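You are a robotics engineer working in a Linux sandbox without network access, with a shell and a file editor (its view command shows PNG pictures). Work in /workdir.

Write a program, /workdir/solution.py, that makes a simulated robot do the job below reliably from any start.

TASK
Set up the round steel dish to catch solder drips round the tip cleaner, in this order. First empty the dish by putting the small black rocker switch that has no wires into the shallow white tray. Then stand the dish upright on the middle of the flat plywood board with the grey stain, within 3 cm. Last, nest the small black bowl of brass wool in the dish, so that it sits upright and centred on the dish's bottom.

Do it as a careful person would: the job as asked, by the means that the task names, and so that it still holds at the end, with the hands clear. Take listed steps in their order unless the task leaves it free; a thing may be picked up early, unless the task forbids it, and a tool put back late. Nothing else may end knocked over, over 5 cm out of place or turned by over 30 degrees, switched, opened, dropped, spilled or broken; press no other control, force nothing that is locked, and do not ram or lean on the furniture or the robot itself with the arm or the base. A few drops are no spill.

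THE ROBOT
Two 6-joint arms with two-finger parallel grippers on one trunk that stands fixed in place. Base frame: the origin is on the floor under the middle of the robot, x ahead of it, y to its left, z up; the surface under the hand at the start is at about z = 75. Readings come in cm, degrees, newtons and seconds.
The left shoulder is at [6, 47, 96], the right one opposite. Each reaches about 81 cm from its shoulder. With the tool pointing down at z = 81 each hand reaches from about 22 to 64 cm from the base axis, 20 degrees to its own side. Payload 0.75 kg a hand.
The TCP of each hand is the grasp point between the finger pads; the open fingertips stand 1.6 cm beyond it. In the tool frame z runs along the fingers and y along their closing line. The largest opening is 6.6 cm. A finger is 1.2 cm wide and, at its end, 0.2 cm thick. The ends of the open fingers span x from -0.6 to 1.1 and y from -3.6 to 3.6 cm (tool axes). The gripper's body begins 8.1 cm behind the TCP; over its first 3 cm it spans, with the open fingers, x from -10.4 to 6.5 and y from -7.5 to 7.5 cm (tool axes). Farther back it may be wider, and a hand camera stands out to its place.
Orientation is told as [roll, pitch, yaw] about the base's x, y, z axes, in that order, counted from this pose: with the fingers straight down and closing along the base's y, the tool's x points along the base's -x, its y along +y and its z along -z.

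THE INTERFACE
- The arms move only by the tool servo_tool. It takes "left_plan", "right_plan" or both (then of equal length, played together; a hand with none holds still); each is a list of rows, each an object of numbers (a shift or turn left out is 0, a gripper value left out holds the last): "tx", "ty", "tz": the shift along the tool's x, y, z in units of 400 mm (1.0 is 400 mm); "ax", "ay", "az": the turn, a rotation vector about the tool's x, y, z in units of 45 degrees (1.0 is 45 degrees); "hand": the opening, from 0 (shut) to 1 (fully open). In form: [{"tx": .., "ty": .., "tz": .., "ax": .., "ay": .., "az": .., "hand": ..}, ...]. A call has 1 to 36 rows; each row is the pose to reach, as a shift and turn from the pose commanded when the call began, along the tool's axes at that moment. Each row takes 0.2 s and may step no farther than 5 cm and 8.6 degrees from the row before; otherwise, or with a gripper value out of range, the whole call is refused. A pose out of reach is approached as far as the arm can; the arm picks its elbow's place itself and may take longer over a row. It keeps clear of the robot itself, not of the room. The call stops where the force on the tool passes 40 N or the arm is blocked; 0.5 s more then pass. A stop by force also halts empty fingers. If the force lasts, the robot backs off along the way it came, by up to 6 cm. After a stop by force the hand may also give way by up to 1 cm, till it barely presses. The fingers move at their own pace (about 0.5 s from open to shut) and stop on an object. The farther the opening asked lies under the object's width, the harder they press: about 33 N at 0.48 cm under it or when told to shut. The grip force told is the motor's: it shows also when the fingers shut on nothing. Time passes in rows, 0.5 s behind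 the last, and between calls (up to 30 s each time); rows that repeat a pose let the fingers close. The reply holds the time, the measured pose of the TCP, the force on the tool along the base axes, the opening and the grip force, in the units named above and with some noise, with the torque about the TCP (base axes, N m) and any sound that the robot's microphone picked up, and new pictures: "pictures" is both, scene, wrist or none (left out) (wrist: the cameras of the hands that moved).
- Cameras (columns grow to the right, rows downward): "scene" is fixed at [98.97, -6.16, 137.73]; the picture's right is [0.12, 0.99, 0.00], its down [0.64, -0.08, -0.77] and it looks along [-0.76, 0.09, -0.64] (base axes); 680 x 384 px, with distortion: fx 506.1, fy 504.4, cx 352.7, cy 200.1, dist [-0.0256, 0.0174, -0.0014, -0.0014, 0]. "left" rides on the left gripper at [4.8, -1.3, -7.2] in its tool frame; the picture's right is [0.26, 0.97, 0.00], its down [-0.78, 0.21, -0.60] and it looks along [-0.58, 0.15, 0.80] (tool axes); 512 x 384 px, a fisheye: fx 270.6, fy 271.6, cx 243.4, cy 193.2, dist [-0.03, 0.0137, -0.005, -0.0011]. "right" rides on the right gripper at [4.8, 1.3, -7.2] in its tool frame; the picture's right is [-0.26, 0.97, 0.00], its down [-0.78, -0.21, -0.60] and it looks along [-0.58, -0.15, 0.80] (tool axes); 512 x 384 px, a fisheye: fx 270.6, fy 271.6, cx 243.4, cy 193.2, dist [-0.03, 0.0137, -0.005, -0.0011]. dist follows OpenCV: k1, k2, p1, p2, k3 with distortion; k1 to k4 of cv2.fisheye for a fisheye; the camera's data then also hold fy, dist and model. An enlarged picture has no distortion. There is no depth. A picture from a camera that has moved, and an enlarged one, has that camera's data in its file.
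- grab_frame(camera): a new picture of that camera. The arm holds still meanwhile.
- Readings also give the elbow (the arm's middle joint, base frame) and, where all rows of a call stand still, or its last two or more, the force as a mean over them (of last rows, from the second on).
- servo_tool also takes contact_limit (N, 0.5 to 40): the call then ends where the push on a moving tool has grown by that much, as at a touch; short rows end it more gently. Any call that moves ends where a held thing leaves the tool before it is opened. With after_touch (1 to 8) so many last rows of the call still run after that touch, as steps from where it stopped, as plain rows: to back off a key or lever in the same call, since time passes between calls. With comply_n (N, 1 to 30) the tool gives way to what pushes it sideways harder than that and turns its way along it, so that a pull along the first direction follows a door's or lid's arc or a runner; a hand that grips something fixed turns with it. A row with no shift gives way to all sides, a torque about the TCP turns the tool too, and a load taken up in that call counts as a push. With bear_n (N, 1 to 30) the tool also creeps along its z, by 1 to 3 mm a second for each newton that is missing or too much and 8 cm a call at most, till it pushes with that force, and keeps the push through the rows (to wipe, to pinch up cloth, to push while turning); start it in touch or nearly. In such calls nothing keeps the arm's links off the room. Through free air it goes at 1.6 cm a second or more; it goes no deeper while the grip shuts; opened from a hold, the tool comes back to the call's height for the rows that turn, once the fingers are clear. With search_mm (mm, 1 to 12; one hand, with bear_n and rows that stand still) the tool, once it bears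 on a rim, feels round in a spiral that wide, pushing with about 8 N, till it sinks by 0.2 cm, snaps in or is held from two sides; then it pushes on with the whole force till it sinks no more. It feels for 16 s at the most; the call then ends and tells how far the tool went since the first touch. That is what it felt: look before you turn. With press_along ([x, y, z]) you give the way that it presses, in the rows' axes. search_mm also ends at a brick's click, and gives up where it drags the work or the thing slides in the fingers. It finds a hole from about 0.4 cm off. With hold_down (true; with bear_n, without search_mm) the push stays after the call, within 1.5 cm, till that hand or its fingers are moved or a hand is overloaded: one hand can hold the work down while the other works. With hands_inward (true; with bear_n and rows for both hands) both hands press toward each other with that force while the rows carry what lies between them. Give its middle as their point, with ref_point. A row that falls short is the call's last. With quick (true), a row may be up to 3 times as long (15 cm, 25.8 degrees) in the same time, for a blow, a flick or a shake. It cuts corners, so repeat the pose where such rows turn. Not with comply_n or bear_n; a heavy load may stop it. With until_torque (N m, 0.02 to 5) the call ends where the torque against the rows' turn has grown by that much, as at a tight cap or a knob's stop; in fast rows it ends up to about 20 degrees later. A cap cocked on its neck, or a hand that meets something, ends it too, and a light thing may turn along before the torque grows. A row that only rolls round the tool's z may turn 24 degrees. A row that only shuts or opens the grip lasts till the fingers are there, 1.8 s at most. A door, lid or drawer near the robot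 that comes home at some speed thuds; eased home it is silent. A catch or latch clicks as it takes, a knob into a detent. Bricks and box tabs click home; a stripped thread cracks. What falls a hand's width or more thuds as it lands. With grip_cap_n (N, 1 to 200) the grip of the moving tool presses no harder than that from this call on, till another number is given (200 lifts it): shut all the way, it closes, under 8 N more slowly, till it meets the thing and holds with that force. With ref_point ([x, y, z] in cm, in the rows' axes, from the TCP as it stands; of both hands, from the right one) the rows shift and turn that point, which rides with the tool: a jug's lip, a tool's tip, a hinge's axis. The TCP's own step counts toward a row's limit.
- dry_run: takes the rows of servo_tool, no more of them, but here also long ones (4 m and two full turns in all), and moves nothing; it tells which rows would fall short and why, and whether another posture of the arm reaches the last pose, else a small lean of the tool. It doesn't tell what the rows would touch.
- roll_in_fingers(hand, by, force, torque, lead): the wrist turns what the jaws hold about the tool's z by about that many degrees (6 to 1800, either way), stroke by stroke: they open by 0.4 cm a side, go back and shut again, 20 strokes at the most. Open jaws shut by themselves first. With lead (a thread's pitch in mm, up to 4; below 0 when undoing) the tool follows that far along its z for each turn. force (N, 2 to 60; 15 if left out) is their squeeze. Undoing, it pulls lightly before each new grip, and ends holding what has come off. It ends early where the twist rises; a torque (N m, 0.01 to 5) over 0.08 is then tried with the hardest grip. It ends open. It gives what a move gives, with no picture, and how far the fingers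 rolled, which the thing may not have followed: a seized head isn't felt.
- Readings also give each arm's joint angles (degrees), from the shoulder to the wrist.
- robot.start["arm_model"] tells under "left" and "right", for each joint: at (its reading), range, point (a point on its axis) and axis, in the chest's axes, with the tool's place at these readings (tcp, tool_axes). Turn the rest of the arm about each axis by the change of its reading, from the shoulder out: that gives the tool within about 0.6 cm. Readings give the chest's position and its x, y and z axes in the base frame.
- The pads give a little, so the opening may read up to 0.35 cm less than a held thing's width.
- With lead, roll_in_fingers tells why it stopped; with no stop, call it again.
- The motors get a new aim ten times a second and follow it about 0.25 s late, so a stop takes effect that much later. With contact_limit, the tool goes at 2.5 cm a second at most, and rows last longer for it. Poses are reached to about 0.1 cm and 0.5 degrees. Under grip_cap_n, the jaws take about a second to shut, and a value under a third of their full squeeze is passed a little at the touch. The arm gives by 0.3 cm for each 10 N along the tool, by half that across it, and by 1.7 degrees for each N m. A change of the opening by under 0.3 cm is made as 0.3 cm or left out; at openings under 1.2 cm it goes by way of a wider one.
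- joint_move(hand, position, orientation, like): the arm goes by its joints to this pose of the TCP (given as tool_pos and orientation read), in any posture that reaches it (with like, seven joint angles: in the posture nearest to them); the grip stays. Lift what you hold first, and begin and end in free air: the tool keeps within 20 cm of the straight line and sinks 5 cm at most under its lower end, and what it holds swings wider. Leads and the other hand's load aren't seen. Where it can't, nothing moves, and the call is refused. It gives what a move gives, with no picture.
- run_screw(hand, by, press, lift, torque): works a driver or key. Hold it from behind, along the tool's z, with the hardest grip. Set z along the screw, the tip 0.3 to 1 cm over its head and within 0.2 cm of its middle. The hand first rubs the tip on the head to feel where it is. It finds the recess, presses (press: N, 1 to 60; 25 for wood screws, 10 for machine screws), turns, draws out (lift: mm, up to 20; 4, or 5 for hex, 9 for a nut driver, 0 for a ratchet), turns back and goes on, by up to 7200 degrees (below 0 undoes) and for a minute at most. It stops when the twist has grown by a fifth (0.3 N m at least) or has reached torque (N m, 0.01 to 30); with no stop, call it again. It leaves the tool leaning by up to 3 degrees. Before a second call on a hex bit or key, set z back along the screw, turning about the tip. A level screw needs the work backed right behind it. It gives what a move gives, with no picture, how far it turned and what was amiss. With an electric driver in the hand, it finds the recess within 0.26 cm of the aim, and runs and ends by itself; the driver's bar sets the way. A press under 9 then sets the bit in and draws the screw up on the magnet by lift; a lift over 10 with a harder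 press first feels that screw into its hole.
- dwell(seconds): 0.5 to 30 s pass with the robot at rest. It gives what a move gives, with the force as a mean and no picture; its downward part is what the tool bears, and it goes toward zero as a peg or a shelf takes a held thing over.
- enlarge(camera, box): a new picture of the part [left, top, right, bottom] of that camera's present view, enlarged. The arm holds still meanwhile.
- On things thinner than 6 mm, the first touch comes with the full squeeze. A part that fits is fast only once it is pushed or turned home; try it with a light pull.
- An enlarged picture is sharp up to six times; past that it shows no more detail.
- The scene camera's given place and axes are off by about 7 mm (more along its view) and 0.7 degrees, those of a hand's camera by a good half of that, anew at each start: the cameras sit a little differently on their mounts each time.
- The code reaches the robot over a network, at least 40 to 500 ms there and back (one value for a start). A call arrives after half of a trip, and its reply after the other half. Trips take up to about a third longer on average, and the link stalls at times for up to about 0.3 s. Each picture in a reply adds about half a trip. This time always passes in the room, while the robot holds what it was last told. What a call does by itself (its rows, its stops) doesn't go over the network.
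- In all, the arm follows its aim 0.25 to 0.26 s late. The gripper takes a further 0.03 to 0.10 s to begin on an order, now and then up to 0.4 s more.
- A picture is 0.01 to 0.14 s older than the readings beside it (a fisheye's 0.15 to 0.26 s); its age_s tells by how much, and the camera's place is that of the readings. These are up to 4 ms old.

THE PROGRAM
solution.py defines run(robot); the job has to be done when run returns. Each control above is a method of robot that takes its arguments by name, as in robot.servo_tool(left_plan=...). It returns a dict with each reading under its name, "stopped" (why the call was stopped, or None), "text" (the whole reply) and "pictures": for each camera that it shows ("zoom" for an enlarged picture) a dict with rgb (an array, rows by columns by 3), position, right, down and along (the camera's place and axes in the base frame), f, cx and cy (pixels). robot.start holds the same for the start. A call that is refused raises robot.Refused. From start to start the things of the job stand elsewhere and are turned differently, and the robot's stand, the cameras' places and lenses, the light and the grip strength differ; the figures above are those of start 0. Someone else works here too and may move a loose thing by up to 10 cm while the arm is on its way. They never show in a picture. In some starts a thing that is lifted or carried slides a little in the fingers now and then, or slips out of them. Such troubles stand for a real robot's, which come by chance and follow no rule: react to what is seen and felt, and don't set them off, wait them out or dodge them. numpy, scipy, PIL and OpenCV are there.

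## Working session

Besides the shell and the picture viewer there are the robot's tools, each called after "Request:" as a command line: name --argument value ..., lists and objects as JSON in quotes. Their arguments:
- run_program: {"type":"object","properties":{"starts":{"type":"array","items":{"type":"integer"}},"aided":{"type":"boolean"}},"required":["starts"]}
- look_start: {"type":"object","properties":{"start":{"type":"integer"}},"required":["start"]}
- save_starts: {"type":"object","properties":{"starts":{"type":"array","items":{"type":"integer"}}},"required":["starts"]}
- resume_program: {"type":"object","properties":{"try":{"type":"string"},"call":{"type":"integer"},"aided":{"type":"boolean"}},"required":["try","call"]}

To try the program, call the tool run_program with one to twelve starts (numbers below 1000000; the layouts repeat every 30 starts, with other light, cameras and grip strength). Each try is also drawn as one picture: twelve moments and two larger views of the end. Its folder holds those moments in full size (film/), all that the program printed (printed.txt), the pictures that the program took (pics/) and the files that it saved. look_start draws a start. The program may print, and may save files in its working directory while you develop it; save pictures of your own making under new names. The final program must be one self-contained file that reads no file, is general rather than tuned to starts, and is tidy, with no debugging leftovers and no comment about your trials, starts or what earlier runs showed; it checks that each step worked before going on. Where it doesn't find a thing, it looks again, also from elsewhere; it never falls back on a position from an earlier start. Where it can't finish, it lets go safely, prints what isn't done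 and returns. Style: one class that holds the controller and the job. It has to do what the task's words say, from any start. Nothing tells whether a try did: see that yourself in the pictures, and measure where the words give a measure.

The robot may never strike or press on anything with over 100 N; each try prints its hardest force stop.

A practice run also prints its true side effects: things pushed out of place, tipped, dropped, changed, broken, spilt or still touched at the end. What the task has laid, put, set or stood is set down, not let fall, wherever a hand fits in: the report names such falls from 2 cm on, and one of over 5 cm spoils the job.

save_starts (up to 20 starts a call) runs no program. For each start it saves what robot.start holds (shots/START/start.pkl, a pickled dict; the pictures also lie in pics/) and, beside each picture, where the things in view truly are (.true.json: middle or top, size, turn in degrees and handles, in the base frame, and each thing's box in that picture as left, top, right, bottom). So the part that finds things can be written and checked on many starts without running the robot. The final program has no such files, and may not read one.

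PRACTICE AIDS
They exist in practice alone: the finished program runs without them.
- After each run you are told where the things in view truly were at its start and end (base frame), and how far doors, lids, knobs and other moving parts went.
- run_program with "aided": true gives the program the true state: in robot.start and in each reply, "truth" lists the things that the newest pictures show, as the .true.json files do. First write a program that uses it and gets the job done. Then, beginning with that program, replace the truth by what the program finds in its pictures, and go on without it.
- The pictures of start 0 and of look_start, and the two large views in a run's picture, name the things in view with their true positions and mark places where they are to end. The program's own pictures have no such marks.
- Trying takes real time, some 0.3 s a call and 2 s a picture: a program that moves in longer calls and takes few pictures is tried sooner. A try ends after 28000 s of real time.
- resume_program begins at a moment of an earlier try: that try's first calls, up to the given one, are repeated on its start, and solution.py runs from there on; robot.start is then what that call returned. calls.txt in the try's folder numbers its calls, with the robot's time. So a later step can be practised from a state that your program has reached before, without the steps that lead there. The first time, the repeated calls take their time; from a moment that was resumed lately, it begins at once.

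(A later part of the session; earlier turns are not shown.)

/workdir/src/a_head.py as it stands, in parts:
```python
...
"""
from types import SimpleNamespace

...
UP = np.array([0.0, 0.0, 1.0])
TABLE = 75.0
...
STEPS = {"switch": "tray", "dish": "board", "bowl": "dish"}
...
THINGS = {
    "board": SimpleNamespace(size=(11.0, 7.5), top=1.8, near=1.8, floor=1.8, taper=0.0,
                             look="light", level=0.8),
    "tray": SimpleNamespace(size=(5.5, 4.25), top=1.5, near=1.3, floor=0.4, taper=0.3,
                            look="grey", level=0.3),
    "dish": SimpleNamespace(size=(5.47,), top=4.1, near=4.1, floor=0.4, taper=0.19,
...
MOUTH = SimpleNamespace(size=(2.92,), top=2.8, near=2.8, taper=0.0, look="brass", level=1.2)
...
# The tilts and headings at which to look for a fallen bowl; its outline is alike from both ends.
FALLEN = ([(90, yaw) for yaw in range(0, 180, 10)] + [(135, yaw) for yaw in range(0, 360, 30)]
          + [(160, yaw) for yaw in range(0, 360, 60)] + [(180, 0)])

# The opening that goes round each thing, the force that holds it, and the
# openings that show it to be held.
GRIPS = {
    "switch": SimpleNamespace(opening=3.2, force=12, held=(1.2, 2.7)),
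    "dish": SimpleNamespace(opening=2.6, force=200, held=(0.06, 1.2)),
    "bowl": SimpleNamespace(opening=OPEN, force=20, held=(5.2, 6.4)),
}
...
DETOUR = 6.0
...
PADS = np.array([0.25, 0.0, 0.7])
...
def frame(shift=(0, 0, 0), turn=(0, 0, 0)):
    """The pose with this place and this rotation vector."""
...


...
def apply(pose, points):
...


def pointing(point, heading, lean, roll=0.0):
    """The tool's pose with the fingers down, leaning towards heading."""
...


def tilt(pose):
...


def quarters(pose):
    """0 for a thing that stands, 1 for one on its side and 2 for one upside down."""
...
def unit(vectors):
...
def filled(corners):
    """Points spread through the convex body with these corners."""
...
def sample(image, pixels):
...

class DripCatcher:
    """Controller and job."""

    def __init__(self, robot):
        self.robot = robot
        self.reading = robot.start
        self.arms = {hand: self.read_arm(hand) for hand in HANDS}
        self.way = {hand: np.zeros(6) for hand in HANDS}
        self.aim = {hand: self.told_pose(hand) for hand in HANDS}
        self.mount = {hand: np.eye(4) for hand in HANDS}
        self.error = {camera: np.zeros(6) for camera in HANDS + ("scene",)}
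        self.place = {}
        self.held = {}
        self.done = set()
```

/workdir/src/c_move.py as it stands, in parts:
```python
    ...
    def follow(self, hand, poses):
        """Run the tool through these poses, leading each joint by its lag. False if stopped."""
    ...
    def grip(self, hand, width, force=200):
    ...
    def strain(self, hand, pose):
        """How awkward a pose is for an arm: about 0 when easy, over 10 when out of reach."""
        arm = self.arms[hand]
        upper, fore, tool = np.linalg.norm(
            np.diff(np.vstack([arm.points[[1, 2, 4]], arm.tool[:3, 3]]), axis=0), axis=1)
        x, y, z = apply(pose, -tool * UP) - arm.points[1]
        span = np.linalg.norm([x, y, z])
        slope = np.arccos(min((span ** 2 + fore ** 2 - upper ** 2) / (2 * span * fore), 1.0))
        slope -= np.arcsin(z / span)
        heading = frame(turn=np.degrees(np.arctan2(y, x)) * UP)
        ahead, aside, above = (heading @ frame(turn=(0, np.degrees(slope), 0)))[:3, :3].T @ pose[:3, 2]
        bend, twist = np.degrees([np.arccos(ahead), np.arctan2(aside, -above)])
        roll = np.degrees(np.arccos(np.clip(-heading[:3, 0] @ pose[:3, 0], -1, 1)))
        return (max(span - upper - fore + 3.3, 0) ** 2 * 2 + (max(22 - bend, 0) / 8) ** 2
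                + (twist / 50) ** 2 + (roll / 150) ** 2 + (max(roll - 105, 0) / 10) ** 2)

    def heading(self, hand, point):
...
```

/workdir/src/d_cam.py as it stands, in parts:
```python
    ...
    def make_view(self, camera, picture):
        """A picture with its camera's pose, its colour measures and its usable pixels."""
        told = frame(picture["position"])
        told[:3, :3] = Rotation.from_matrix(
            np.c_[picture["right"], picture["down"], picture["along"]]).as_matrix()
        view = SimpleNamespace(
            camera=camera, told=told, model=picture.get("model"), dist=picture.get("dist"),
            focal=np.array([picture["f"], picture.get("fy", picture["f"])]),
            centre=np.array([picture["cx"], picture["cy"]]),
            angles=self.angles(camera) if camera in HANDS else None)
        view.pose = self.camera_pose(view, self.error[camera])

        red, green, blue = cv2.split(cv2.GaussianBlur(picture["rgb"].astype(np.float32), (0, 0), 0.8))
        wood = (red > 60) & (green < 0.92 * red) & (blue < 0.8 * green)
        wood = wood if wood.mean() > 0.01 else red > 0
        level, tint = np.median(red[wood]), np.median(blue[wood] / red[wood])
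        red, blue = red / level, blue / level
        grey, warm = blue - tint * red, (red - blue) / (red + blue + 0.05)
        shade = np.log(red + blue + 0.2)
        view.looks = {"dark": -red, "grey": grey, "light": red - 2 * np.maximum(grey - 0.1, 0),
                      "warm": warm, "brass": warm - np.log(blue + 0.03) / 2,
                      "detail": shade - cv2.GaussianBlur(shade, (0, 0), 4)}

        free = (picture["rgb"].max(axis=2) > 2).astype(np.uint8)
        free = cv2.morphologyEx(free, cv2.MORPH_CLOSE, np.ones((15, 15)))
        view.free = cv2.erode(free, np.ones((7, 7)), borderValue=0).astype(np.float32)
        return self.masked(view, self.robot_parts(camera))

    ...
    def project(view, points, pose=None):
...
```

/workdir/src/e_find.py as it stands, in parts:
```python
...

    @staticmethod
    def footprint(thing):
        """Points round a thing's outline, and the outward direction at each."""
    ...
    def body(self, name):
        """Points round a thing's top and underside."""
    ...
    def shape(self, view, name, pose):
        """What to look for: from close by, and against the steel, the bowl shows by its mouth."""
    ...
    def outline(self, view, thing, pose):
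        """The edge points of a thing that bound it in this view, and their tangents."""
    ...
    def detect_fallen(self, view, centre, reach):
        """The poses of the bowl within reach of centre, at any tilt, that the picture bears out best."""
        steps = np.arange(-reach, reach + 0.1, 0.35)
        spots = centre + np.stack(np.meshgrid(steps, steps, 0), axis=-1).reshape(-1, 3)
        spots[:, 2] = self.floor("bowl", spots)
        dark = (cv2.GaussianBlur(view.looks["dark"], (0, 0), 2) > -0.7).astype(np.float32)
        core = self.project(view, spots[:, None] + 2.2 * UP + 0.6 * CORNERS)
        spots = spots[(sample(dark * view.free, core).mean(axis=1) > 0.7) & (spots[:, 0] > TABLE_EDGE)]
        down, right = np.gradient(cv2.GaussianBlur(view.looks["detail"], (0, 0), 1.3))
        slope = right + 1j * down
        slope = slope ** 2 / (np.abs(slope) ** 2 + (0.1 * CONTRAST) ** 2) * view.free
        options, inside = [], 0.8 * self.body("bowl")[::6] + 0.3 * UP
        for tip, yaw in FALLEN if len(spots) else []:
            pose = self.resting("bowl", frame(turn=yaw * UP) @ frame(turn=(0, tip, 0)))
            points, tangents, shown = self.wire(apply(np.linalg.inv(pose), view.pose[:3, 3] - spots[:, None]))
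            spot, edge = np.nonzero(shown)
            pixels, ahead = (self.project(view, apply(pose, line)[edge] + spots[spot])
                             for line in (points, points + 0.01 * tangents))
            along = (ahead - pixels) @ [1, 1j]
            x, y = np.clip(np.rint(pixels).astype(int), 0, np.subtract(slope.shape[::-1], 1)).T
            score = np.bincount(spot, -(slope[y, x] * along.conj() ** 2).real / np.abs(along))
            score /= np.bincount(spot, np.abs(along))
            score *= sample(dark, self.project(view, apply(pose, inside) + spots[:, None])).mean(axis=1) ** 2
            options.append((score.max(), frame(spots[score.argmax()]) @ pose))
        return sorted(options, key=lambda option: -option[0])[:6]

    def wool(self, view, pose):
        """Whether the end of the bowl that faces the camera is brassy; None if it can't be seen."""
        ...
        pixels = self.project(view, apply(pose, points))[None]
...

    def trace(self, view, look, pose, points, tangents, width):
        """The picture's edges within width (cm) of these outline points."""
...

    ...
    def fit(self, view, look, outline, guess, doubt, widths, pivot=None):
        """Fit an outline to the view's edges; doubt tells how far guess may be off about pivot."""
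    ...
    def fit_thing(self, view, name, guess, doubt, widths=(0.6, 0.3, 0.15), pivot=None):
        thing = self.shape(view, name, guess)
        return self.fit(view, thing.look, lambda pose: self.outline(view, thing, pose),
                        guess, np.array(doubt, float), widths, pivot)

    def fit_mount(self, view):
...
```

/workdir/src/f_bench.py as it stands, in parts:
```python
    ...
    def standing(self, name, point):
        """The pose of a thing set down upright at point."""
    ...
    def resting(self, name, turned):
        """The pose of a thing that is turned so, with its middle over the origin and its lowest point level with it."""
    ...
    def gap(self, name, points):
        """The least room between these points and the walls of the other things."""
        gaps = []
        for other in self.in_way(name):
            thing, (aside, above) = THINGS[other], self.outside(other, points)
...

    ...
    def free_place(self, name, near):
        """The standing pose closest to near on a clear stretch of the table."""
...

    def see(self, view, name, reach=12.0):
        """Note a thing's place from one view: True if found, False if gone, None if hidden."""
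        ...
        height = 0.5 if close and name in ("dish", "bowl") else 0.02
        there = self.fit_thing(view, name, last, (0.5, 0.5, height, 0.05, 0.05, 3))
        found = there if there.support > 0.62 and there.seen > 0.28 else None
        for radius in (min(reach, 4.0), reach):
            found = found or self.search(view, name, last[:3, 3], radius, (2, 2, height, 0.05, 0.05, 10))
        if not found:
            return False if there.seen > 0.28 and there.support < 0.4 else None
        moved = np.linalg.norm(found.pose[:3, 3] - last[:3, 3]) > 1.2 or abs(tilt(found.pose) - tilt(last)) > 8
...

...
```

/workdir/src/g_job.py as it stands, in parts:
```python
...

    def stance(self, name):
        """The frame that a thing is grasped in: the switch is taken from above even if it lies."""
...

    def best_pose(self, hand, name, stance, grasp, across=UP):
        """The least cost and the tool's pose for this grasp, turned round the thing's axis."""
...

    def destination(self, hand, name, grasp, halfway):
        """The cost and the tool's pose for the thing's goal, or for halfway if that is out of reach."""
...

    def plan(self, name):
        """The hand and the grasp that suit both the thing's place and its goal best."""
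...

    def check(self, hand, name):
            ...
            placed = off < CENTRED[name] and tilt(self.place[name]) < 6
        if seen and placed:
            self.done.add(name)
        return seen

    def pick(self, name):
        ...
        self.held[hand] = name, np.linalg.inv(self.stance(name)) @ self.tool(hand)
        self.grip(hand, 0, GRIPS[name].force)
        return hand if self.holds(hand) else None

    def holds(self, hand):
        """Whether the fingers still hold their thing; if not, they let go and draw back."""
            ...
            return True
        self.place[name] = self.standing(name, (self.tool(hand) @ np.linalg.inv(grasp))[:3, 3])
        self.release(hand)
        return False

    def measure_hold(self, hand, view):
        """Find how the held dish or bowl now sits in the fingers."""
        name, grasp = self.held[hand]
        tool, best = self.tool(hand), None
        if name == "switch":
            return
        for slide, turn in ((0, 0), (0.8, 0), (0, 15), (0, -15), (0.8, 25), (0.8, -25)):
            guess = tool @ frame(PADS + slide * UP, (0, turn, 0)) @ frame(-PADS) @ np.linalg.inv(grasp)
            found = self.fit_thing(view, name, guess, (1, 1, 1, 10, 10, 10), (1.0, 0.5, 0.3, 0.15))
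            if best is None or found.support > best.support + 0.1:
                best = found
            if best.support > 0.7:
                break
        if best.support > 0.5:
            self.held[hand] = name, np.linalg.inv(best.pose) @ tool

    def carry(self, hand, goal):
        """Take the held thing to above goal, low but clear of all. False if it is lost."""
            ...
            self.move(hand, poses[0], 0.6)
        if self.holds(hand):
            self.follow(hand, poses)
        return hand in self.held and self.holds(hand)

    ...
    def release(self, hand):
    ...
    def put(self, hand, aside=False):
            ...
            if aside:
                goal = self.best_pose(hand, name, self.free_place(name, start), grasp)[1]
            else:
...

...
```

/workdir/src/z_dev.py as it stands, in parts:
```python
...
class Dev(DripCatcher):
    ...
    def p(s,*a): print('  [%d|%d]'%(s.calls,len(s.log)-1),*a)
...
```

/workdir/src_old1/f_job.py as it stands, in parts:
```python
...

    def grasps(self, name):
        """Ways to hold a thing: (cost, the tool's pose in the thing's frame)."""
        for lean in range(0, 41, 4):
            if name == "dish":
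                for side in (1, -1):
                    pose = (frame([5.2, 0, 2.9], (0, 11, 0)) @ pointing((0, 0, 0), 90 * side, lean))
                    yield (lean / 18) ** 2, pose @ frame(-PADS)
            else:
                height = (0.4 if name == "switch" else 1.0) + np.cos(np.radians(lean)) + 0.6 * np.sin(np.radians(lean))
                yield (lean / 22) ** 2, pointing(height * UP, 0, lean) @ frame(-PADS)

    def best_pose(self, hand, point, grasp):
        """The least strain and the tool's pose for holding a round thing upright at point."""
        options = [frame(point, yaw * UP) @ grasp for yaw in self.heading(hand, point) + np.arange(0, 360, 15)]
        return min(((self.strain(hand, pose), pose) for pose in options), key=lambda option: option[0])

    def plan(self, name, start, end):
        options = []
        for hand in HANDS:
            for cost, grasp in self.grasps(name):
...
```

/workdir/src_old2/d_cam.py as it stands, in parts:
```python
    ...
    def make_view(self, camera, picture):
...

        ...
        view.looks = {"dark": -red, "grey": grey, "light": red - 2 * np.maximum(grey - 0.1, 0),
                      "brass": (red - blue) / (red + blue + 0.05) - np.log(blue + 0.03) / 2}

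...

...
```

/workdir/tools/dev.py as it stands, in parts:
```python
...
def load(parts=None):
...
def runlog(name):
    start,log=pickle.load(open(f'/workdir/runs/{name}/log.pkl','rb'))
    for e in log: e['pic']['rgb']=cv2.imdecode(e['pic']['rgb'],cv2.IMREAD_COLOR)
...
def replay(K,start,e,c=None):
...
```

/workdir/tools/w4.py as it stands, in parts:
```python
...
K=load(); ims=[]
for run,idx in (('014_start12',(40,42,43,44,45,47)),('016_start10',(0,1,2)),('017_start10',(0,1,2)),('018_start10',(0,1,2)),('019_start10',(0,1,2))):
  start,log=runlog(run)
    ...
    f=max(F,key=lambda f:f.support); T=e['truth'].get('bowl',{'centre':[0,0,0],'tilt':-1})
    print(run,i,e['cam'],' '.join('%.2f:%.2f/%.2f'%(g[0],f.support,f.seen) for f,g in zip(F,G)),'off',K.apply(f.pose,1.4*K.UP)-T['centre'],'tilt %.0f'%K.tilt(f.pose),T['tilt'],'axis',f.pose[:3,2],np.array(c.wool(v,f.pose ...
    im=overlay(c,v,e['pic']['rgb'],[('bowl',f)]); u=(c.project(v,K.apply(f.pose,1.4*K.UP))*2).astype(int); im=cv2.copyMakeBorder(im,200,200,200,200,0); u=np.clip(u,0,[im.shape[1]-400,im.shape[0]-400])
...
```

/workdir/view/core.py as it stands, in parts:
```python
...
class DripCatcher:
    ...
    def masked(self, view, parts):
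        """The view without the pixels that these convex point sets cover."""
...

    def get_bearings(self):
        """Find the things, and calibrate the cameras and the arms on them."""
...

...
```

```bash
cd /workdir && python3 - <<'E'
def sub(f,*pairs):
    s=open(f).read()
    for a,b in zip(pairs[::2],pairs[1::2]):
        assert s.count(a)==1,(f,a,s.count(a))
        s=s.replace(a,b)
    open(f,'w').write(s)
def between(f,a,b,new):
    s=open(f).read(); i=s.index(a); j=s.index(b,i); open(f,'w').write(s[:i]+new+s[j:])

between('src/e_find.py',"    def wool","    def trace",'''    def right_way_round(self, view, pose):
        """Whether the bowl's wool or smooth bottom shows as this pose has it; None if neither does."""
        eye = unit(apply(np.linalg.inv(pose), view.pose[:3, 3]) - MOUTH.top / 2 * UP)
        points = filled(0.6 * self.footprint(MOUTH)[0][::9]) + (eye[2] > 0) * (MOUTH.top - 0.3) * UP
        pixels = self.project(view, apply(pose, points))[None]
        free = sample(view.free, pixels) > 0.99
        if abs(eye[2]) < 0.3 or free.mean() < 0.3:
            return None
        rough = np.median(np.abs(sample(view.looks["detail"], pixels)[free])) > 0.05
        return bool(rough == (eye[2] > 0))

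''')
sub('src/e_find.py','''        return self.fit(view, thing.look, lambda pose: self.outline(view, thing, pose),
                        guess, np.array(doubt, float), widths, pivot)
''','''        found = self.fit(view, thing.look, lambda pose: self.outline(view, thing, pose),
                         guess, np.array(doubt, float), widths, pivot)
        if name == "bowl" and self.right_way_round(view, found.pose) is False:
            found.support = 0.0
        return found
''',"        return sorted(options, key=lambda option: -option[0])[:6]","        return [pose for _, pose in sorted(options, key=lambda option: -option[0])[:6]]")
sub('src/d_cam.py',"        grey, warm = blue - tint * red, (red - blue) / (red + blue + 0.05)\n        shade = np.log(red + blue + 0.2)\n","        grey, shade = blue - tint * red, np.log(red + blue + 0.2)\n",
 '''"warm": warm, "brass": warm - np.log''','''"brass": (red - blue) / (red + blue + 0.05) - np.log''')
sub('src/a_head.py','''FALLEN = (''','''FALLEN = (''','''
# The opening that goes round''','''
# What turns the bowl over in its own frame, and the tilts at which to let go of it when it was
# found standing, on its side or upside down; from these it settles a quarter turn nearer upright.
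FLIP = np.array([[1.0, 0, 0, 0], [0, -1, 0, 0], [0, 0, -1, MOUTH.top], [0, 0, 0, 1]])
LET_GO = [(0,), (35, 45, 55), (90, 104)]

# The opening that goes round''',"held=(5.2, 6.4)","held=(2.0, 6.4)","        self.done = set()\n","        self.done = set()\n        self.dropped = set()\n")
sub('src/c_move.py','''        return (max(span - upper - fore + 3.3, 0) ** 2 * 2 + (max(22 - bend, 0) / 8) ** 2
                + (twist / 50) ** 2 + (roll / 150) ** 2 + (max(roll - 105, 0) / 10) ** 2)
''','''        slack = upper + fore - span
        excess = [(3.3 - slack) / 0.7, (6 - slack) / 3, (22 - bend) / 8, (bend - 105) / 5,
                  abs(twist) / 50, roll / 150, (roll - 105) / 10]
        return (np.maximum(excess, 0) ** 2).sum()
''')
sub('src/f_bench.py','''        """The least room between these points and the walls of the other things."""
        gaps = []
''','''        """The least room between these points and the table or the walls of the other things."""
        gaps = [points[:, 2].min() - TABLE + 0.3]
''','''    def see(self, view''','''    def search_fallen(self, view, centre, reach):
        """The best fit of the bowl at any tilt within reach of centre, or None."""
        fits = [self.fit_thing(view, "bowl", pose if self.right_way_round(view, pose) else pose @ FLIP,
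                               (1, 1, 0.6, 8, 8, 8), (0.4, 0.2, 0.15))
                for pose in self.detect_fallen(view, centre, reach)]
        fits = [fit for fit in fits
                if fit.support > 0.72 and fit.seen > 0.6 and self.right_way_round(view, fit.pose)]
        return max(fits, key=lambda fit: fit.support, default=None)

    def see(self, view''','''        there = self.fit_thing(view, name, last, (0.5, 0.5, height, 0.05, 0.05, 3))
''','''        lean = 4 if tilt(last) > 6 else 0.05
        there = self.fit_thing(view, name, last, (0.5, 0.5, height, lean, lean, 4))
''','''        if not found:
            return False''','''        if not found and name == "bowl":
            found = self.search_fallen(view, last[:3, 3], reach)
        if not found:
            return False''')

between('src/g_job.py',"    @staticmethod\n    def grasps","    def stance",'''    def grasps(self, name):
        """Ways to hold a thing, each as its cost and the tool's pose in the thing's frame.

        The dish is held by its wall and a bowl on its side by its ends, all else across its width.
        """
        turns = quarters(self.stance(name))
        if name == "dish" or turns == 1:
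            wall = frame([2.0, 0, 1.4], (0, 90, 0)) if turns else frame([5.2, 0, 2.9], (0, 11, 0))
            return [((lean / 20) ** 2, wall @ pointing((0, 0, 0), side, lean) @ frame(-PADS))
                    for lean in range(0, 1 if turns else 49, 4) for side in (90, -90)]
        grasps = []
        for lean in range(0, 49, 4):
            for tips, cost in [(0.45, 0.0)] if name == "switch" else [(0.9, 0.0), (1.2, 0.4), (1.5, 1.2)]:
                height = tips + np.cos(np.radians(lean)) + 0.6 * np.sin(np.radians(lean))
                grasp = pointing(height * UP, 0, lean) @ frame(-PADS)
                grasps.append(((lean / 22) ** 2 + cost, FLIP @ grasp if turns else grasp))
        return grasps

''')
between('src/g_job.py',"    def destination","    def plan",'''    def setting(self, hand, name, place, grasp):
        """The least cost and the tool's pose to let go of a thing at place."""
        angles, axis, options = LET_GO[quarters(self.stance(name))], unit(np.cross(UP, grasp[:3, 2])), []
        for angle in angles:
            cost, pose = self.best_pose(hand, name, place, self.resting(name, frame(turn=angle * axis)) @ grasp)
            options.append((cost + (angle - angles[0]) / 10, pose))
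        return min(options, key=lambda option: option[0])

    def destination(self, hand, name, grasp, halfway):
        """The cost and the tool's pose for the thing's goal, or for halfway if it needs a new grasp."""
        if quarters(self.stance(name)):
            return self.setting(hand, name, halfway, grasp)
        best = self.setting(hand, name, self.standing(name, self.place[STEPS[name]][:3, 3]), grasp)
        if best[0] > DETOUR and np.linalg.norm((halfway - self.place[name])[:2, 3]) > 5:
            cost, pose = self.setting(hand, name, halfway, grasp)
            best = min(best, (cost + DETOUR, pose), key=lambda option: option[0])
        return best

''')
between('src/g_job.py',"    def measure_hold","    def carry",'''    def measure_hold(self, hand, view):
        """Find how the held dish or bowl now sits; it can slide on the pads and turn between them."""
        name, grasp = self.held[hand]
        if name == "switch" or quarters(self.stance(name)):
            return
        tool, doubt = self.tool(hand), (0.6, 0.12, 0.6, 5 if name == "dish" else 2, 10, 3)
        pads, pose = tool @ frame(PADS), tool @ np.linalg.inv(grasp)
        best = self.fit_thing(view, name, pose, doubt, pivot=pads)
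        for slide, turn in ((0, 0), (0.8, 0), (0, 12), (0, -12), (0.8, 25), (0.8, -25)):
            if best.support < 0.85:
                guess = pads @ frame(slide * UP, (0, turn, 0)) @ np.linalg.inv(pads) @ pose
                found = self.fit_thing(view, name, guess, doubt, (1.0, 0.5, 0.3, 0.15), pads)
                best = found if found.support > best.support + 0.1 else best
        if best.support > 0.55:
            self.held[hand] = name, np.linalg.inv(best.pose) @ tool

''')
sub('src/g_job.py','''        if self.holds(hand):
            self.follow(hand, poses)
''','''        if self.holds(hand) and len(poses) > 2:
            self.follow(hand, poses)
''',"goal = self.best_pose(hand, name, self.free_place(name, start), grasp)[1]","goal = self.setting(hand, name, self.free_place(name, start), grasp)[1]",
"        if seen and placed:\n","        if seen and placed and name not in self.dropped:\n",
"        self.grip(hand, 0, GRIPS[name].force)\n","        self.dropped.discard(name)\n        self.grip(hand, 0, GRIPS[name].force)\n",
'''        self.place[name] = self.standing(name, (self.tool(hand) @ np.linalg.inv(grasp))[:3, 3])
        self.release(hand)
        return False
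''','''        lost = (self.tool(hand) @ np.linalg.inv(grasp))[:3, 3]
        self.place[name] = self.standing(name, lost)
        if lost[2] > self.place[name][2, 3] + 3.5:
            self.dropped.add(name)
        self.release(hand)
        return False
''')
E
cd tools; cat > w6.py <<'E'
# held-thing fits against truth
from dev import *
import os
K=load()
for run in sorted(os.listdir('/workdir/runs')):
  if run[:3] not in ('013','014'): continue
  start,log=runlog(run); grasp={}; out=[]
  for i,e in enumerate(log):
    hand=e['cam']
    if hand not in e['held']: 
        if not e['held']: grasp={}
        continue
    name=e['held'][hand][0]
    if name=='switch': continue
    c,v=replay(K,start,e); c.held=dict(e['held'])
    if name in grasp: c.held[hand]=grasp[name]
    else: bias=K.apply(e['place'][name],K.UP*K.THINGS[name].top/2)-log[i-1]['truth'][name]['centre']
    F=[]; ft=c.fit_thing
    def spy(*a,**k): f=ft(*a,**k); F.append(f.support); return f
    c.fit_thing=spy; c.measure_hold(hand,v); grasp[name]=c.held[hand]; P=c.tool(hand)@np.linalg.inv(c.held[hand][1]); T=e['truth'][name]
    out.append('%s%d %.2f/%d %s %.0f/%d'%(name[0],i,max(F),len(F),(K.apply(P,K.UP*K.THINGS[name].top/2)-T['centre']-bias).round(1),K.tilt(P),T['tilt']))
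  print(run[4:],' | '.join(out))
E
python3 w6.py
```

```text
start2 d27 0.47/7 [-0.   0.2  2.3] 2/6 | d29 0.98/3 [ 0.2  0.1 -0. ] 8/8 | d31 0.95/1 [0.1 0.1 0. ] 2/2 | b40 1.00/1 [-0.   0.1 -0. ] 0/0 | b42 1.00/1 [-0.1  0.  -0. ] 2/1
start3 d27 0.91/3 [ 0.4  0.3 -0.4] 5/7 | d28 0.91/1 [ 0.2  0.1 -0.2] 1/1 | b37 0.80/7 [-0.  -0.1  0. ] 1/0
start4 d27 0.95/2 [ 0.4  0.2 -0.4] 5/7 | d28 0.97/1 [ 0.4  0.2 -0.5] 1/0 | b38 0.92/1 [-0.1  0.   0.1] 0/0 | b40 0.98/1 [-0.1 -0.1  0.2] 1/1
start5 d28 0.92/7 [ 0.2 -0.3 -0.5] 4/6 | d30 0.95/1 [-0.   0.   0.1] 1/2 | b39 0.79/7 [-0.  0. -0.] 1/0 | b41 1.00/1 [-0.1 -0.1  0. ] 2/1
start6 d28 0.80/7 [ 0.2  0.3 -0.4] 4/5 | d30 0.62/7 [-0.1  0.5 -0.5] 2/1 | b39 0.85/7 [-0.  0.  0.] 1/0 | b41 0.91/1 [0.1 0.2 0. ] 1/1
start7 d27 0.87/2 [ 0.  -0.3 -0.4] 4/5 | d29 0.90/1 [-0.1 -0.2 -0.2] 1/2 | b38 1.00/1 [-0.  0.  0.] 0/0 | b40 1.00/1 [-0.1 -0.  -0. ] 2/1 | b41 1.00/1 [-0.  -0.  -0.1] 11/10
start10 d27 0.83/7 [ 0.3  0.1 -0.4] 5/7 | d29 0.95/1 [ 0.4 -0.1 -0.2] 1/1 | b38 1.00/1 [ 0.   0.  -0.1] 1/0 | b40 1.00/1 [-0.  -0.1 -0. ] 1/1
start11 d27 1.00/1 [ 0.  -0.  -0.1] 5/6 | d29 0.85/7 [ 0.  -0.3  0. ] 1/1 | b43 0.88/1 [ 0. -0.  0.] 0/0 | b45 0.90/1 [-0.1 -0.4  0.1] 2/1
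start12 d27 0.95/2 [ 0.4  0.1 -0.3] 5/5 | d29 0.85/7 [ 0.6 -0.2 -0.4] 3/0 | d30 0.97/3 [ 0.6 -0.2 -0.1] 3/3 | b38 1.00/1 [-0. -0. -0.] 0/0
start13 d30 0.87/7 [ 0.1 -0.4 -0.5] 4/4 | d32 0.83/7 [-0.2 -0.4 -0.2] 1/1 | b41 1.00/1 [-0. -0.  0.] 1/1 | b43 0.94/1 [-0. -0.  0.] 1/1
start14 d28 1.00/3 [-0.  -0.1 -0.1] 5/6 | d30 0.77/7 [-0.   0.2  0. ] 1/2 | b39 0.95/1 [ 0.  0. -0.] 1/0 | b41 1.00/1 [-0.  -0.1  0.1] 2/1
start15 d27 0.87/7 [ 0.  -0.4 -0.4] 6/7 | d29 0.90/1 [ 0.1 -0.   0.3] 1/1 | b38 0.98/1 [ 0.  0. -0.] 1/0 | b40 0.98/1 [-0.2 -0.2 -0.2] 2/0
start16 d27 0.92/3 [ 0.3  0.2 -0.4] 4/5 | d29 0.81/7 [-0.   0.2 -0.1] 1/1 | b38 1.00/1 [ 0. -0.  0.] 1/0 | b40 1.00/1 [0.1 0.1 0.1] 2/1
start17 d27 0.80/7 [-0.1 -0.5 -0.3] 6/6 | d29 0.83/7 [-0.  -0.3 -0.4] 3/3 | b38 1.00/1 [-0.1  0.  -0.1] 1/1 | b40 1.00/1 [-0.1  0.2 -0. ] 2/0
start18 d28 0.84/7 [ 0.1 -0.3 -0.4] 5/6 | d30 0.97/1 [ 0.2 -0.4 -0.2] 1/1 | b39 1.00/1 [-0.  0.  0.] 0/0 | b41 0.96/1 [-0.1 -0.2  0.2] 2/1
start19 d36 0.95/2 [ 0.5 -0.1 -0.4] 4/6 | d38 0.93/1 [ 0.3 -0.4 -0.2] 1/1 | d40 0.90/1 [ 0.2 -0.4 -0.2] 2/1 | b49 0.91/1 [ 0.  0. -0.] 1/0 | b51 1.00/1 [-0.  -0.   0.1] 10/10
start8 d27 0.97/1 [ 0.3  0.1 -0.2] 5/6 | d29 0.93/1 [ 0.3  0.1 -0.1] 1/1 | b38 0.98/1 [ 0.   0.1 -0. ] 0/0 | b40 0.96/1 [-0.  -0.1  0.2] 2/1
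start9 d28 0.93/2 [ 0.3 -0.  -0.2] 5/6 | d30 0.89/1 [ 0.5 -0.2 -0.1] 1/1 | b39 1.00/1 [-0. -0.  0.] 1/0 | b41 1.00/1 [-0.  -0.2 -0. ] 2/0
```

```bash
cd /workdir && python3 - <<'E'
s=open('src/g_job.py').read()
s=s.replace("(0.6, 0.12, 0.6, 5 if","(0.6, 0.2, 0.6, 5 if").replace("for slide, turn in ((0, 0), (0.8, 0), (0, 12), (0, -12), (0.8, 25), (0.8, -25)):","for turn, slide in product((0, 14, -14), (0, 0.9, 1.8)):")
open('src/g_job.py','w').write(s)
s=open('src/a_head.py').read()
s=s.replace("from types import","from itertools import product\nfrom types import")
open('src/a_head.py','w').write(s)
E
cd tools; python3 w6.py | sed 's/ | b.*//'; cat > w7.py <<'E'
# false fallen bowls
from dev import *
import os
K=load(); n=0
for run in sorted(os.listdir('/workdir/runs')):
  if run[:3] not in ('013','014') or int(run.split('start')[1])%2!=int(sys.argv[1]): continue
  start,log=runlog(run)
  for i,e in enumerate(log):
    if 'bowl' not in e['place'] or (i%4 and i!=0): continue
    c,v=replay(K,start,e); T=e['truth'].get('bowl'); b=e['place']['bowl'][:3,3]
    v=c.masked(v,[K.apply(e['place']['bowl'],c.body('bowl'))]); t=time.time()
    cen,reach=(K.BENCH,40) if i%8==0 else (b,12)
    G=c.detect_fallen(v,cen,reach); n+=1
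    F=[c.fit_thing(v,'bowl',p if c.right_way_round(v,p) else p@K.FLIP,(1,1,.6,8,8,8),(.4,.2,.15)) for p in G]
    F=[f for f in F if f.support>.62 and f.seen>.6 and c.right_way_round(v,f.pose)]
    if F: f=max(F,key=lambda f:f.support); print(run,i,e['cam'],reach,'%.2f/%.2f'%(f.support,f.seen),f.pose[:3,3],'tilt %.0f'%K.tilt(f.pose),'true',T and T['centre'],'%.1fs'%(time.time()-t),flush=True)
print(n,'last %.1fs'%(time.time()-t))
E
export OMP_NUM_THREADS=1 OPENBLAS_NUM_THREADS=1; python3 w7.py 0 > /tmp/a0 & python3 w7.py 1 > /tmp/a1; wait; cat /tmp/a0 /tmp/a1
```

```text
start2 d27 0.98/4 [ 0.   0.1 -0.1] 5/6 | d29 0.97/2 [0.1 0.1 0. ] 8/8 | d31 0.98/1 [0.  0.1 0.1] 2/2
start3 d27 0.89/3 [ 0.4  0.2 -0.4] 5/7 | d28 0.89/1 [ 0.1  0.2 -0.1] 1/1
start4 d27 0.86/2 [ 0.3  0.2 -0.3] 5/7 | d28 0.91/1 [ 0.2  0.1 -0.4] 1/0
start5 d28 1.00/1 [ 0.1  0.  -0. ] 6/6 | d30 0.95/1 [-0.   0.   0.1] 1/2
start6 d28 0.90/2 [ 0.2  0.  -0.2] 4/5 | d30 0.80/10 [-0.1  0.2 -0.3] 0/1
start7 d27 1.00/2 [ 0. -0. -0.] 6/5 | d29 0.97/1 [ 0. -0. -0.] 1/2
start10 d27 0.88/1 [-0.  -0.  -0.1] 7/7 | d29 0.98/1 [ 0.1 -0.1  0. ] 1/1
start11 d27 1.00/1 [-0.  0. -0.] 5/6 | d29 0.85/10 [ 0.  -0.3  0. ] 1/1
start12 d27 0.97/2 [ 0.3  0.1 -0.3] 5/5 | d29 0.85/10 [ 0.6 -0.1 -0.4] 3/0 | d30 0.97/3 [ 0.6 -0.2 -0.1] 3/3
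start13 d30 0.97/1 [ 0.  -0.1 -0.2] 3/4 | d32 0.93/1 [-0.1 -0.1  0.1] 1/1
start14 d28 1.00/3 [ 0.  -0.  -0.1] 5/6 | d30 0.78/10 [-0.   0.1 -0. ] 1/2
start15 d27 1.00/2 [ 0.1 -0.  -0.1] 5/7 | d29 0.94/1 [ 0.1 -0.   0.3] 1/1
start16 d27 0.95/2 [ 0.  -0.  -0.1] 5/5 | d29 0.81/10 [-0.1  0.   0. ] 1/1
start17 d27 0.90/3 [-0.1 -0.2 -0.4] 3/6 | d29 1.00/1 [ 0.   0.1 -0.2] 2/3
start18 d28 0.93/3 [ 0.1 -0.1 -0.3] 4/6 | d30 1.00/1 [ 0.3 -0.3 -0. ] 1/1
start19 d36 0.93/2 [ 0.4 -0.1 -0.4] 4/6 | d38 0.92/1 [ 0.2 -0.3 -0.1] 1/1 | d40 0.85/1 [ 0.1 -0.3 -0.1] 1/1
start8 d27 0.91/1 [ 0.2  0.  -0.2] 6/6 | d29 0.91/1 [0.1 0.1 0. ] 1/1
start9 d28 0.89/2 [ 0.2  0.  -0.1] 6/6 | d30 0.93/1 [ 0.4 -0.1 -0.1] 1/1Traceback (most recent call last):
  File "/workdir/tools/w7.py", line 13, in <module>
    G=c.detect_fallen(v,cen,reach); n+=1
  File "/workdir/view/core.py", line 544, in detect_fallen
    spots = spots[(sample(dark * view.free, core).mean(axis=1) > 0.7) & (spots[:, 0] > TABLE_EDGE)]
                   ~~~~~~^^^^^^^^^^^^^^^^^^^^^^^^
  File "/workdir/view/core.py", line 163, in sample
    return cv2.remap(image, pixels, None, cv2.INTER_LINEAR)
           ~~~~~~~~~^^^^^^^^^^^^^^^^^^^^^^^^^^^^^^^^^^^^^^^
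cv2.error: OpenCV(4.12.0) /io/opencv/modules/imgproc/src/imgwarp.cpp:1713: error: (-215:Assertion failed) dst.cols < SHRT_MAX && dst.rows < SHRT_MAX && src.cols < SHRT_MAX && src.rows < SHRT_MAX in function 'remap'

Traceback (most recent call last):
  File "/workdir/tools/w7.py", line 13, in <module>
    G=c.detect_fallen(v,cen,reach); n+=1
  File "/workdir/view/core.py", line 544, in detect_fallen
    spots = spots[(sample(dark * view.free, core).mean(axis=1) > 0.7) & (spots[:, 0] > TABLE_EDGE)]
                   ~~~~~~^^^^^^^^^^^^^^^^^^^^^^^^
  File "/workdir/view/core.py", line 163, in sample
    return cv2.remap(image, pixels, None, cv2.INTER_LINEAR)
           ~~~~~~~~~^^^^^^^^^^^^^^^^^^^^^^^^^^^^^^^^^^^^^^^
cv2.error: OpenCV(4.12.0) /io/opencv/modules/imgproc/src/imgwarp.cpp:1713: error: (-215:Assertion failed) dst.cols < SHRT_MAX && dst.rows < SHRT_MAX && src.cols < SHRT_MAX && src.rows < SHRT_MAX in function 'remap'
```

```bash
cd /workdir && cat > tools/ed.py <<'E'
def sub(f,*pairs):
    f='/workdir/src/'+f; s=open(f).read()
    for a,b in zip(pairs[::2],pairs[1::2]):
        assert s.count(a)==1,(f,a,s.count(a))
        s=s.replace(a,b)
    open(f,'w').write(s)
def between(f,a,b,new):
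    f='/workdir/src/'+f; s=open(f).read(); i=s.index(a); j=s.index(b,i); open(f,'w').write(s[:i]+new+s[j:])
E
cd tools; python3 - <<'E'
from ed import *
sub('a_head.py','''

class DripCatcher:''','''

def nearest(image, pixels):
    cells = np.clip(np.rint(pixels), 0, np.subtract(image.shape[::-1], 1)).astype(int)
    return image[cells[..., 1], cells[..., 0]]


class DripCatcher:''')
sub('e_find.py',"dark = (cv2.GaussianBlur(view.looks[\"dark\"], (0, 0), 2) > -0.7).astype(np.float32)","dark = cv2.GaussianBlur(view.looks[\"dark\"], (0, 0), 2) > -0.7",
"sample(dark * view.free, core)","nearest(dark * view.free, core)",
'''            x, y = np.clip(np.rint(pixels).astype(int), 0, np.subtract(slope.shape[::-1], 1)).T
''','',"-(slope[y, x] * along","-(nearest(slope, pixels) * along","score *= sample(dark,","score *= nearest(dark,")
E
export OMP_NUM_THREADS=1 OPENBLAS_NUM_THREADS=1; python3 w7.py 0 > /tmp/a0 & sleep 2; python3 w7.py 1 > /tmp/a1; wait; cat /tmp/a0 /tmp/a1
```

```text
013_start2 24 left 40 0.72/0.88 [67.43 13.96 78.57] tilt 96 true [51.9, -7.1, 76.4] 1.1s
013_start4 24 left 40 0.66/0.95 [66.55 12.14 78.6 ] tilt 93 true [53.7, -2.1, 76.4] 1.0s
013_start4 40 right 40 0.80/0.78 [68.21 15.36 77.99] tilt 88 true [32.9, -3.7, 83.1] 2.0s
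013_start6 8 right 40 0.75/0.73 [68.31  7.   78.01] tilt 88 true [54.8, -21.6, 76.4] 2.0s
014_start10 16 left 40 0.63/0.76 [51.03 10.87 80.13] tilt 140 true [48.7, -3.1, 76.4] 0.6s
014_start10 24 left 40 0.64/1.00 [66.15 12.41 77.37] tilt 41 true [48.7, -3.1, 76.4] 1.1s
014_start10 40 right 40 0.85/1.00 [69.05 14.77 77.84] tilt 88 true [33.1, -6.0, 83.5] 1.8s
014_start12 8 right 40 0.68/0.62 [65.58  6.   77.23] tilt 46 true [55.1, -10.1, 76.4] 1.4s
014_start12 16 left 40 0.63/0.70 [49.18  6.08 78.66] tilt 91 true [55.1, -10.1, 76.4] 0.6s
014_start12 24 left 40 0.69/1.00 [67.66  7.54 78.36] tilt 94 true [55.1, -10.1, 76.4] 0.9s
014_start12 40 scene 40 0.96/0.87 [43.4  -9.75 79.69] tilt 87 true [44.5, -9.6, 79.9] 0.5s
014_start12 44 left 12 0.88/0.93 [43.45 -9.72 80.12] tilt 88 true [44.5, -9.6, 79.9] 0.5s
014_start14 8 right 40 0.71/0.82 [64.89  3.56 76.89] tilt 44 true [52.3, -14.2, 76.4] 1.3s
014_start14 16 left 40 0.63/0.65 [49.56  5.52 78.44] tilt 80 true [52.3, -14.2, 76.4] 0.4s
014_start14 24 left 40 0.69/0.86 [67.09  8.32 77.95] tilt 45 true [52.3, -14.2, 76.4] 0.9s
014_start16 24 left 40 0.75/1.00 [69.08 13.04 77.5 ] tilt 89 true [52.2, -9.2, 76.4] 1.1s
014_start18 8 right 40 0.71/0.83 [63.99  3.68 76.99] tilt 44 true [55.4, -16.2, 76.4] 1.3s
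014_start18 16 left 40 0.63/0.75 [49.81  8.19 78.65] tilt 90 true [55.4, -16.2, 76.4] 0.5s
014_start18 24 left 40 0.71/1.00 [66.47  8.46 78.04] tilt 45 true [55.4, -16.2, 76.4] 1.0s
014_start8 8 right 40 0.63/0.69 [64.64  8.19 77.08] tilt 46 true [53.6, -7.7, 76.4] 1.2s
014_start8 16 left 40 0.70/0.69 [49.52  7.6  78.79] tilt 91 true [53.6, -7.7, 76.4] 0.6s
014_start8 24 left 40 0.68/1.00 [67.37  7.54 78.19] tilt 92 true [53.6, -7.7, 76.4] 1.0s
014_start8 40 right 40 0.70/1.00 [68.2   9.21 78.38] tilt 96 true [38.7, -2.3, 83.8] 1.8s
100 last 0.3s
013_start3 8 right 40 0.68/0.66 [67.51 10.02 77.03] tilt 49 true [54.3, -13.6, 76.4] 2.1s
013_start3 24 right 40 0.86/0.73 [67.9   4.08 77.64] tilt 89 true [54.3, -13.6, 76.4] 1.0s
013_start5 16 right 40 0.64/0.67 [76.43 11.59 77.85] tilt 85 true [51.1, -21.5, 76.4] 0.4s
013_start5 24 left 40 0.75/0.74 [65.87  3.73 77.49] tilt 44 true [51.1, -21.5, 76.4] 1.0s
013_start7 24 left 40 0.75/0.68 [67.06  8.36 78.83] tilt 89 true [54.0, -12.4, 76.4] 0.8s
013_start7 40 right 40 0.75/1.00 [69.3   9.91 78.03] tilt 95 true [32.6, -11.5, 83.2] 1.9s
014_start11 8 right 40 0.72/0.75 [65.97 -0.77 76.81] tilt 44 true [47.9, -23.2, 76.4] 1.5s
014_start13 8 right 40 0.62/0.80 [71.09  8.57 77.06] tilt 51 true [60.1, -9.8, 76.4] 1.6s
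014_start13 16 left 40 0.68/0.68 [72.68  7.16 78.09] tilt 91 true [60.1, -9.8, 76.4] 1.0s
014_start13 48 left 40 0.74/1.00 [72.29  8.3  78.72] tilt 94 true [38.7, -7.1, 78.6] 1.3s
014_start15 16 left 40 0.68/0.70 [53.76 12.52 78.93] tilt 87 true [58.9, -11.4, 76.4] 0.5s
014_start15 40 right 40 0.71/1.00 [71.94 15.81 77.68] tilt 84 true [38.7, -3.9, 83.8] 1.8s
014_start17 8 right 40 0.72/0.73 [64.59 15.28 77.29] tilt 50 true [52.4, -7.3, 76.4] 1.4s
014_start17 16 left 40 0.65/0.79 [52.04 10.7  78.49] tilt 174 true [52.4, -7.3, 76.4] 0.6s
014_start17 24 left 40 0.80/0.90 [66.64 12.9  78.06] tilt 46 true [52.4, -7.3, 76.4] 0.9s
014_start17 40 right 40 0.68/1.00 [66.92 13.98 77.78] tilt 80 true [35.3, -10.2, 83.3] 1.6s
014_start19 8 right 40 0.78/0.89 [67.88  0.45 78.35] tilt 95 true [53.9, -20.3, 76.4] 2.2s
014_start19 16 right 40 0.71/0.70 [70.84  2.19 77.64] tilt 83 true [53.9, -20.3, 76.4] 1.0s
014_start9 24 left 40 0.74/1.00 [72.55  8.89 78.19] tilt 93 true [57.8, -17.5, 76.4] 0.9s
105 last 0.2s
```

```bash
cd /workdir/tools; python3 - <<'E'
from ed import *
sub('e_find.py','''        rough = np.median(np.abs(sample(view.looks["detail"], pixels)[free])) > 0.05
        return bool(rough == (eye[2] > 0))
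''','''        rough, grey = (sample(view.looks[look], pixels)[free] for look in ("detail", "grey"))
        if eye[2] > 0:
            return bool(np.median(np.abs(rough)) > 0.05 and np.median(grey) < 0.05)
        return bool(np.percentile(np.abs(rough), 80) < 0.06)
''')
E
cat > w5.py <<'E'
from dev import *
import os
K=load(); R=[]; S=[]
def feat(c,view,pose):
    eye = K.unit(K.apply(np.linalg.inv(pose), view.pose[:3, 3]) - 1.4 * K.UP)
    points = K.filled(0.6 * c.footprint(K.MOUTH)[0][::9]) + (eye[2] > 0) * 2.5 * K.UP
    pixels = c.project(view, K.apply(pose, points))[None]; free = K.sample(view.free, pixels) > 0.99
    if abs(eye[2])<.3 or free.mean()<.3: return None
    rough, grey, dark = (K.sample(view.looks[look], pixels)[free] for look in ("detail", "grey","dark"))
    return eye[2],np.median(np.abs(rough)),np.percentile(np.abs(rough), 80),np.median(grey),np.percentile(grey,80),-np.median(dark)
for run in sorted(os.listdir('/workdir/runs')):
  if run[:3] not in ('013','014'): continue
  start,log=runlog(run)
  for i,e in enumerate(log):
    T=e['truth'].get('bowl')
    if not T or T['tilt']>3 or 'bowl' not in e['place'] or (e['tag']=='get_bearings' and i>0): continue
    c,v=replay(K,start,e)
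    g=K.frame(np.r_[T['centre'][:2],T['centre'][2]-1.4]); th=c.shape(v,'bowl',g)
    f=c.fit(v,th.look,lambda p:c.outline(v,th,p),g,np.array((1,1,.5,1,1,1)),(1,.6,.3,.15))
    if f.support<.62 or f.seen<.28: continue
    w=feat(c,v,f.pose)
    if w: R.append((*w,np.linalg.norm((v.pose-f.pose)[:3,3]),f.support,f.seen,int(run.split('start')[1]),i))
R=np.array(R); print(len(R))
print(R[np.argsort(R[:,1])[:4]]); print(R[np.argsort(-R[:,3])[:6]]); print(R[np.argsort(-R[:,4])[:6]])
for run,i in [l.split()[:2] for l in open('/tmp/a0').readlines()+open('/tmp/a1').readlines() if l[0]=='0' and float(l.split()[4][:4])>.69]+[('016_start10',0),('018_start10',0),('014_start12',43),('014_start12',47)]:
    start,log=runlog(run); e=log[int(i)]; c,v=replay(K,start,e)
    if run[:3] in('013','014'): v=c.masked(v,[K.apply(e['place']['bowl'],c.body('bowl'))])
    F=[]
    for p in c.detect_fallen(v,K.BENCH,40):
        f=c.fit(v,'detail',lambda p:c.outline(v,K.WIRE,p),p,np.array((1,1,.6,8,8,8)),(.4,.2,.15)); F.append(f)
    f=max(F,key=lambda f:f.support); print(run,i,'%.2f'%f.support,f.pose[:3,3],np.array(feat(c,v,f.pose) or [0]))
E
python3 w5.py
```

```text
367
[[  0.35   0.11   0.23  -0.04   0.02   0.86  32.27   0.95   0.53  19.    25.  ]
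 [  0.91   0.11   0.24  -0.11  -0.05   0.76 116.8    0.67   1.     2.    32.  ]
 [  0.91   0.11   0.24  -0.11  -0.05   0.76 116.76   0.68   1.     2.    30.  ]
 [  0.94   0.12   0.21  -0.14  -0.11   0.62  16.73   0.99   1.    14.    42.  ]]
[[  0.68   0.22   0.37  -0.02   0.04   0.84  88.5    0.98   0.57   5.    47.  ]
 [  0.31   0.16   0.27  -0.03   0.01   0.76  52.73   1.     1.    18.    21.  ]
 [  0.6    0.26   0.59  -0.04   0.07   0.57 117.32   0.92   1.    13.    50.  ]
 [  0.35   0.11   0.23  -0.04   0.02   0.86  32.27   0.95   0.53  19.    25.  ]
 [  0.67   0.19   0.35  -0.04   0.03   0.78  88.78   0.93   1.     5.    44.  ]
 [  0.61   0.2    0.36  -0.05   0.04   0.75  96.81   0.82   1.    18.    43.  ]]
[[  0.73   0.24   0.39  -0.05   0.08   0.75  88.43   0.97   0.54  15.    43.  ]
 [  0.6    0.31   0.51  -0.05   0.08   0.64 117.11   0.94   1.    13.    51.  ]
 [  0.6    0.26   0.59  -0.04   0.07   0.57 117.32   0.92   1.    13.    50.  ]
 [  0.87   0.21   0.4   -0.08   0.06   0.74  76.65   0.94   1.    15.    22.  ]
 [  0.68   0.18   0.36  -0.06   0.05   0.81  88.6    0.94   1.     5.    46.  ]
 [  0.76   0.27   0.41  -0.09   0.05   0.71  88.96   0.92   1.     6.    44.  ]]
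013_start2 24 0.72 [64.5  13.47 78.4 ] [-0.84  0.18  0.32  0.34  0.56  0.41]
013_start4 40 0.80 [66.22 13.43 78.12] [-0.96  0.15  0.29  0.41  0.67  0.53]
013_start6 8 0.80 [65.96  5.19 78.19] [-0.92  0.14  0.24  0.49  0.72  0.49]
014_start10 40 0.85 [66.29 14.44 77.94] [-0.88  0.18  0.38  0.36  0.7   0.5 ]
014_start12 40 0.96 [43.4  -9.75 79.69] [ 0.39  0.15  0.27 -0.13 -0.09  0.49]
014_start12 44 0.69 [64.96  8.45 78.16] [-0.82  0.2   0.39  0.28  0.5   0.45]
014_start14 8 0.73 [63.06  3.33 78.84] [-0.89  0.09  0.23  0.36  0.49  0.52]
014_start16 24 0.73 [65.96 12.52 77.74] [-0.88  0.2   0.34  0.27  0.52  0.36]
014_start18 8 0.71 [62.27  2.8  78.98] [-0.95  0.08  0.2   0.29  0.5   0.51]
014_start18 24 0.70 [64.04  9.05 78.84] [-0.65  0.24  0.42  0.39  0.75  0.5 ]
014_start8 16 0.68 [51.74  5.21 78.48] [0.62 0.01 0.03 0.18 0.23 0.42]
014_start8 40 0.72 [65.37  8.8  78.1 ] [-0.86  0.15  0.38  0.38  0.65  0.49]
013_start3 24 0.86 [65.02  3.63 77.76] [-0.77  0.25  0.39  0.34  0.68  0.44]
013_start5 24 0.75 [63.93  3.59 79.53] [-0.98  0.08  0.2   0.34  0.68  0.49]
013_start7 24 0.70 [65.42  8.88 79.75] [-0.88  0.05  0.14  0.26  0.72  0.43]
013_start7 40 0.78 [66.45  9.43 77.8 ] [-0.86  0.16  0.36  0.31  0.52  0.48]
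014_start11 8 0.69 [63.16 -3.25 78.87] [-0.88  0.13  0.26  0.19  0.39  0.33]
014_start13 48 0.74 [69.31  7.85 78.66] [-0.71  0.11  0.36  0.42  0.67  0.47]
014_start15 40 0.75 [69.93 14.3  77.89] [-0.98  0.19  0.34  0.4   0.68  0.53]
014_start17 8 0.70 [63.44 13.65 79.  ] [-0.95  0.13  0.22  0.46  0.8   0.57]
014_start17 24 0.76 [64.81 13.63 79.98] [-0.99  0.05  0.2   0.32  0.78  0.44]
014_start19 8 0.79 [65.04 -0.18 78.18] [-0.75  0.08  0.34  0.32  0.62  0.45]
014_start19 16 0.73 [68.35  0.77 77.99] [-0.99  0.13  0.28  0.28  0.61  0.47]
014_start9 24 0.77 [69.44  8.63 78.29] [-0.71  0.2   0.42  0.37  0.62  0.43]
016_start10 0 0.77 [32.26 -4.53 80.61] [0.51 0.01 0.02 0.11 0.13 0.28]
018_start10 0 0.85 [32.62 -5.23 80.67] [0.51 0.01 0.03 0.12 0.13 0.29]
014_start12 43 0.69 [66.16  8.68 77.93] [-0.88  0.14  0.29  0.34  0.55  0.47]
014_start12 47 0.72 [64.96  8.58 78.26] [-0.75  0.13  0.4   0.28  0.55  0.47]
```

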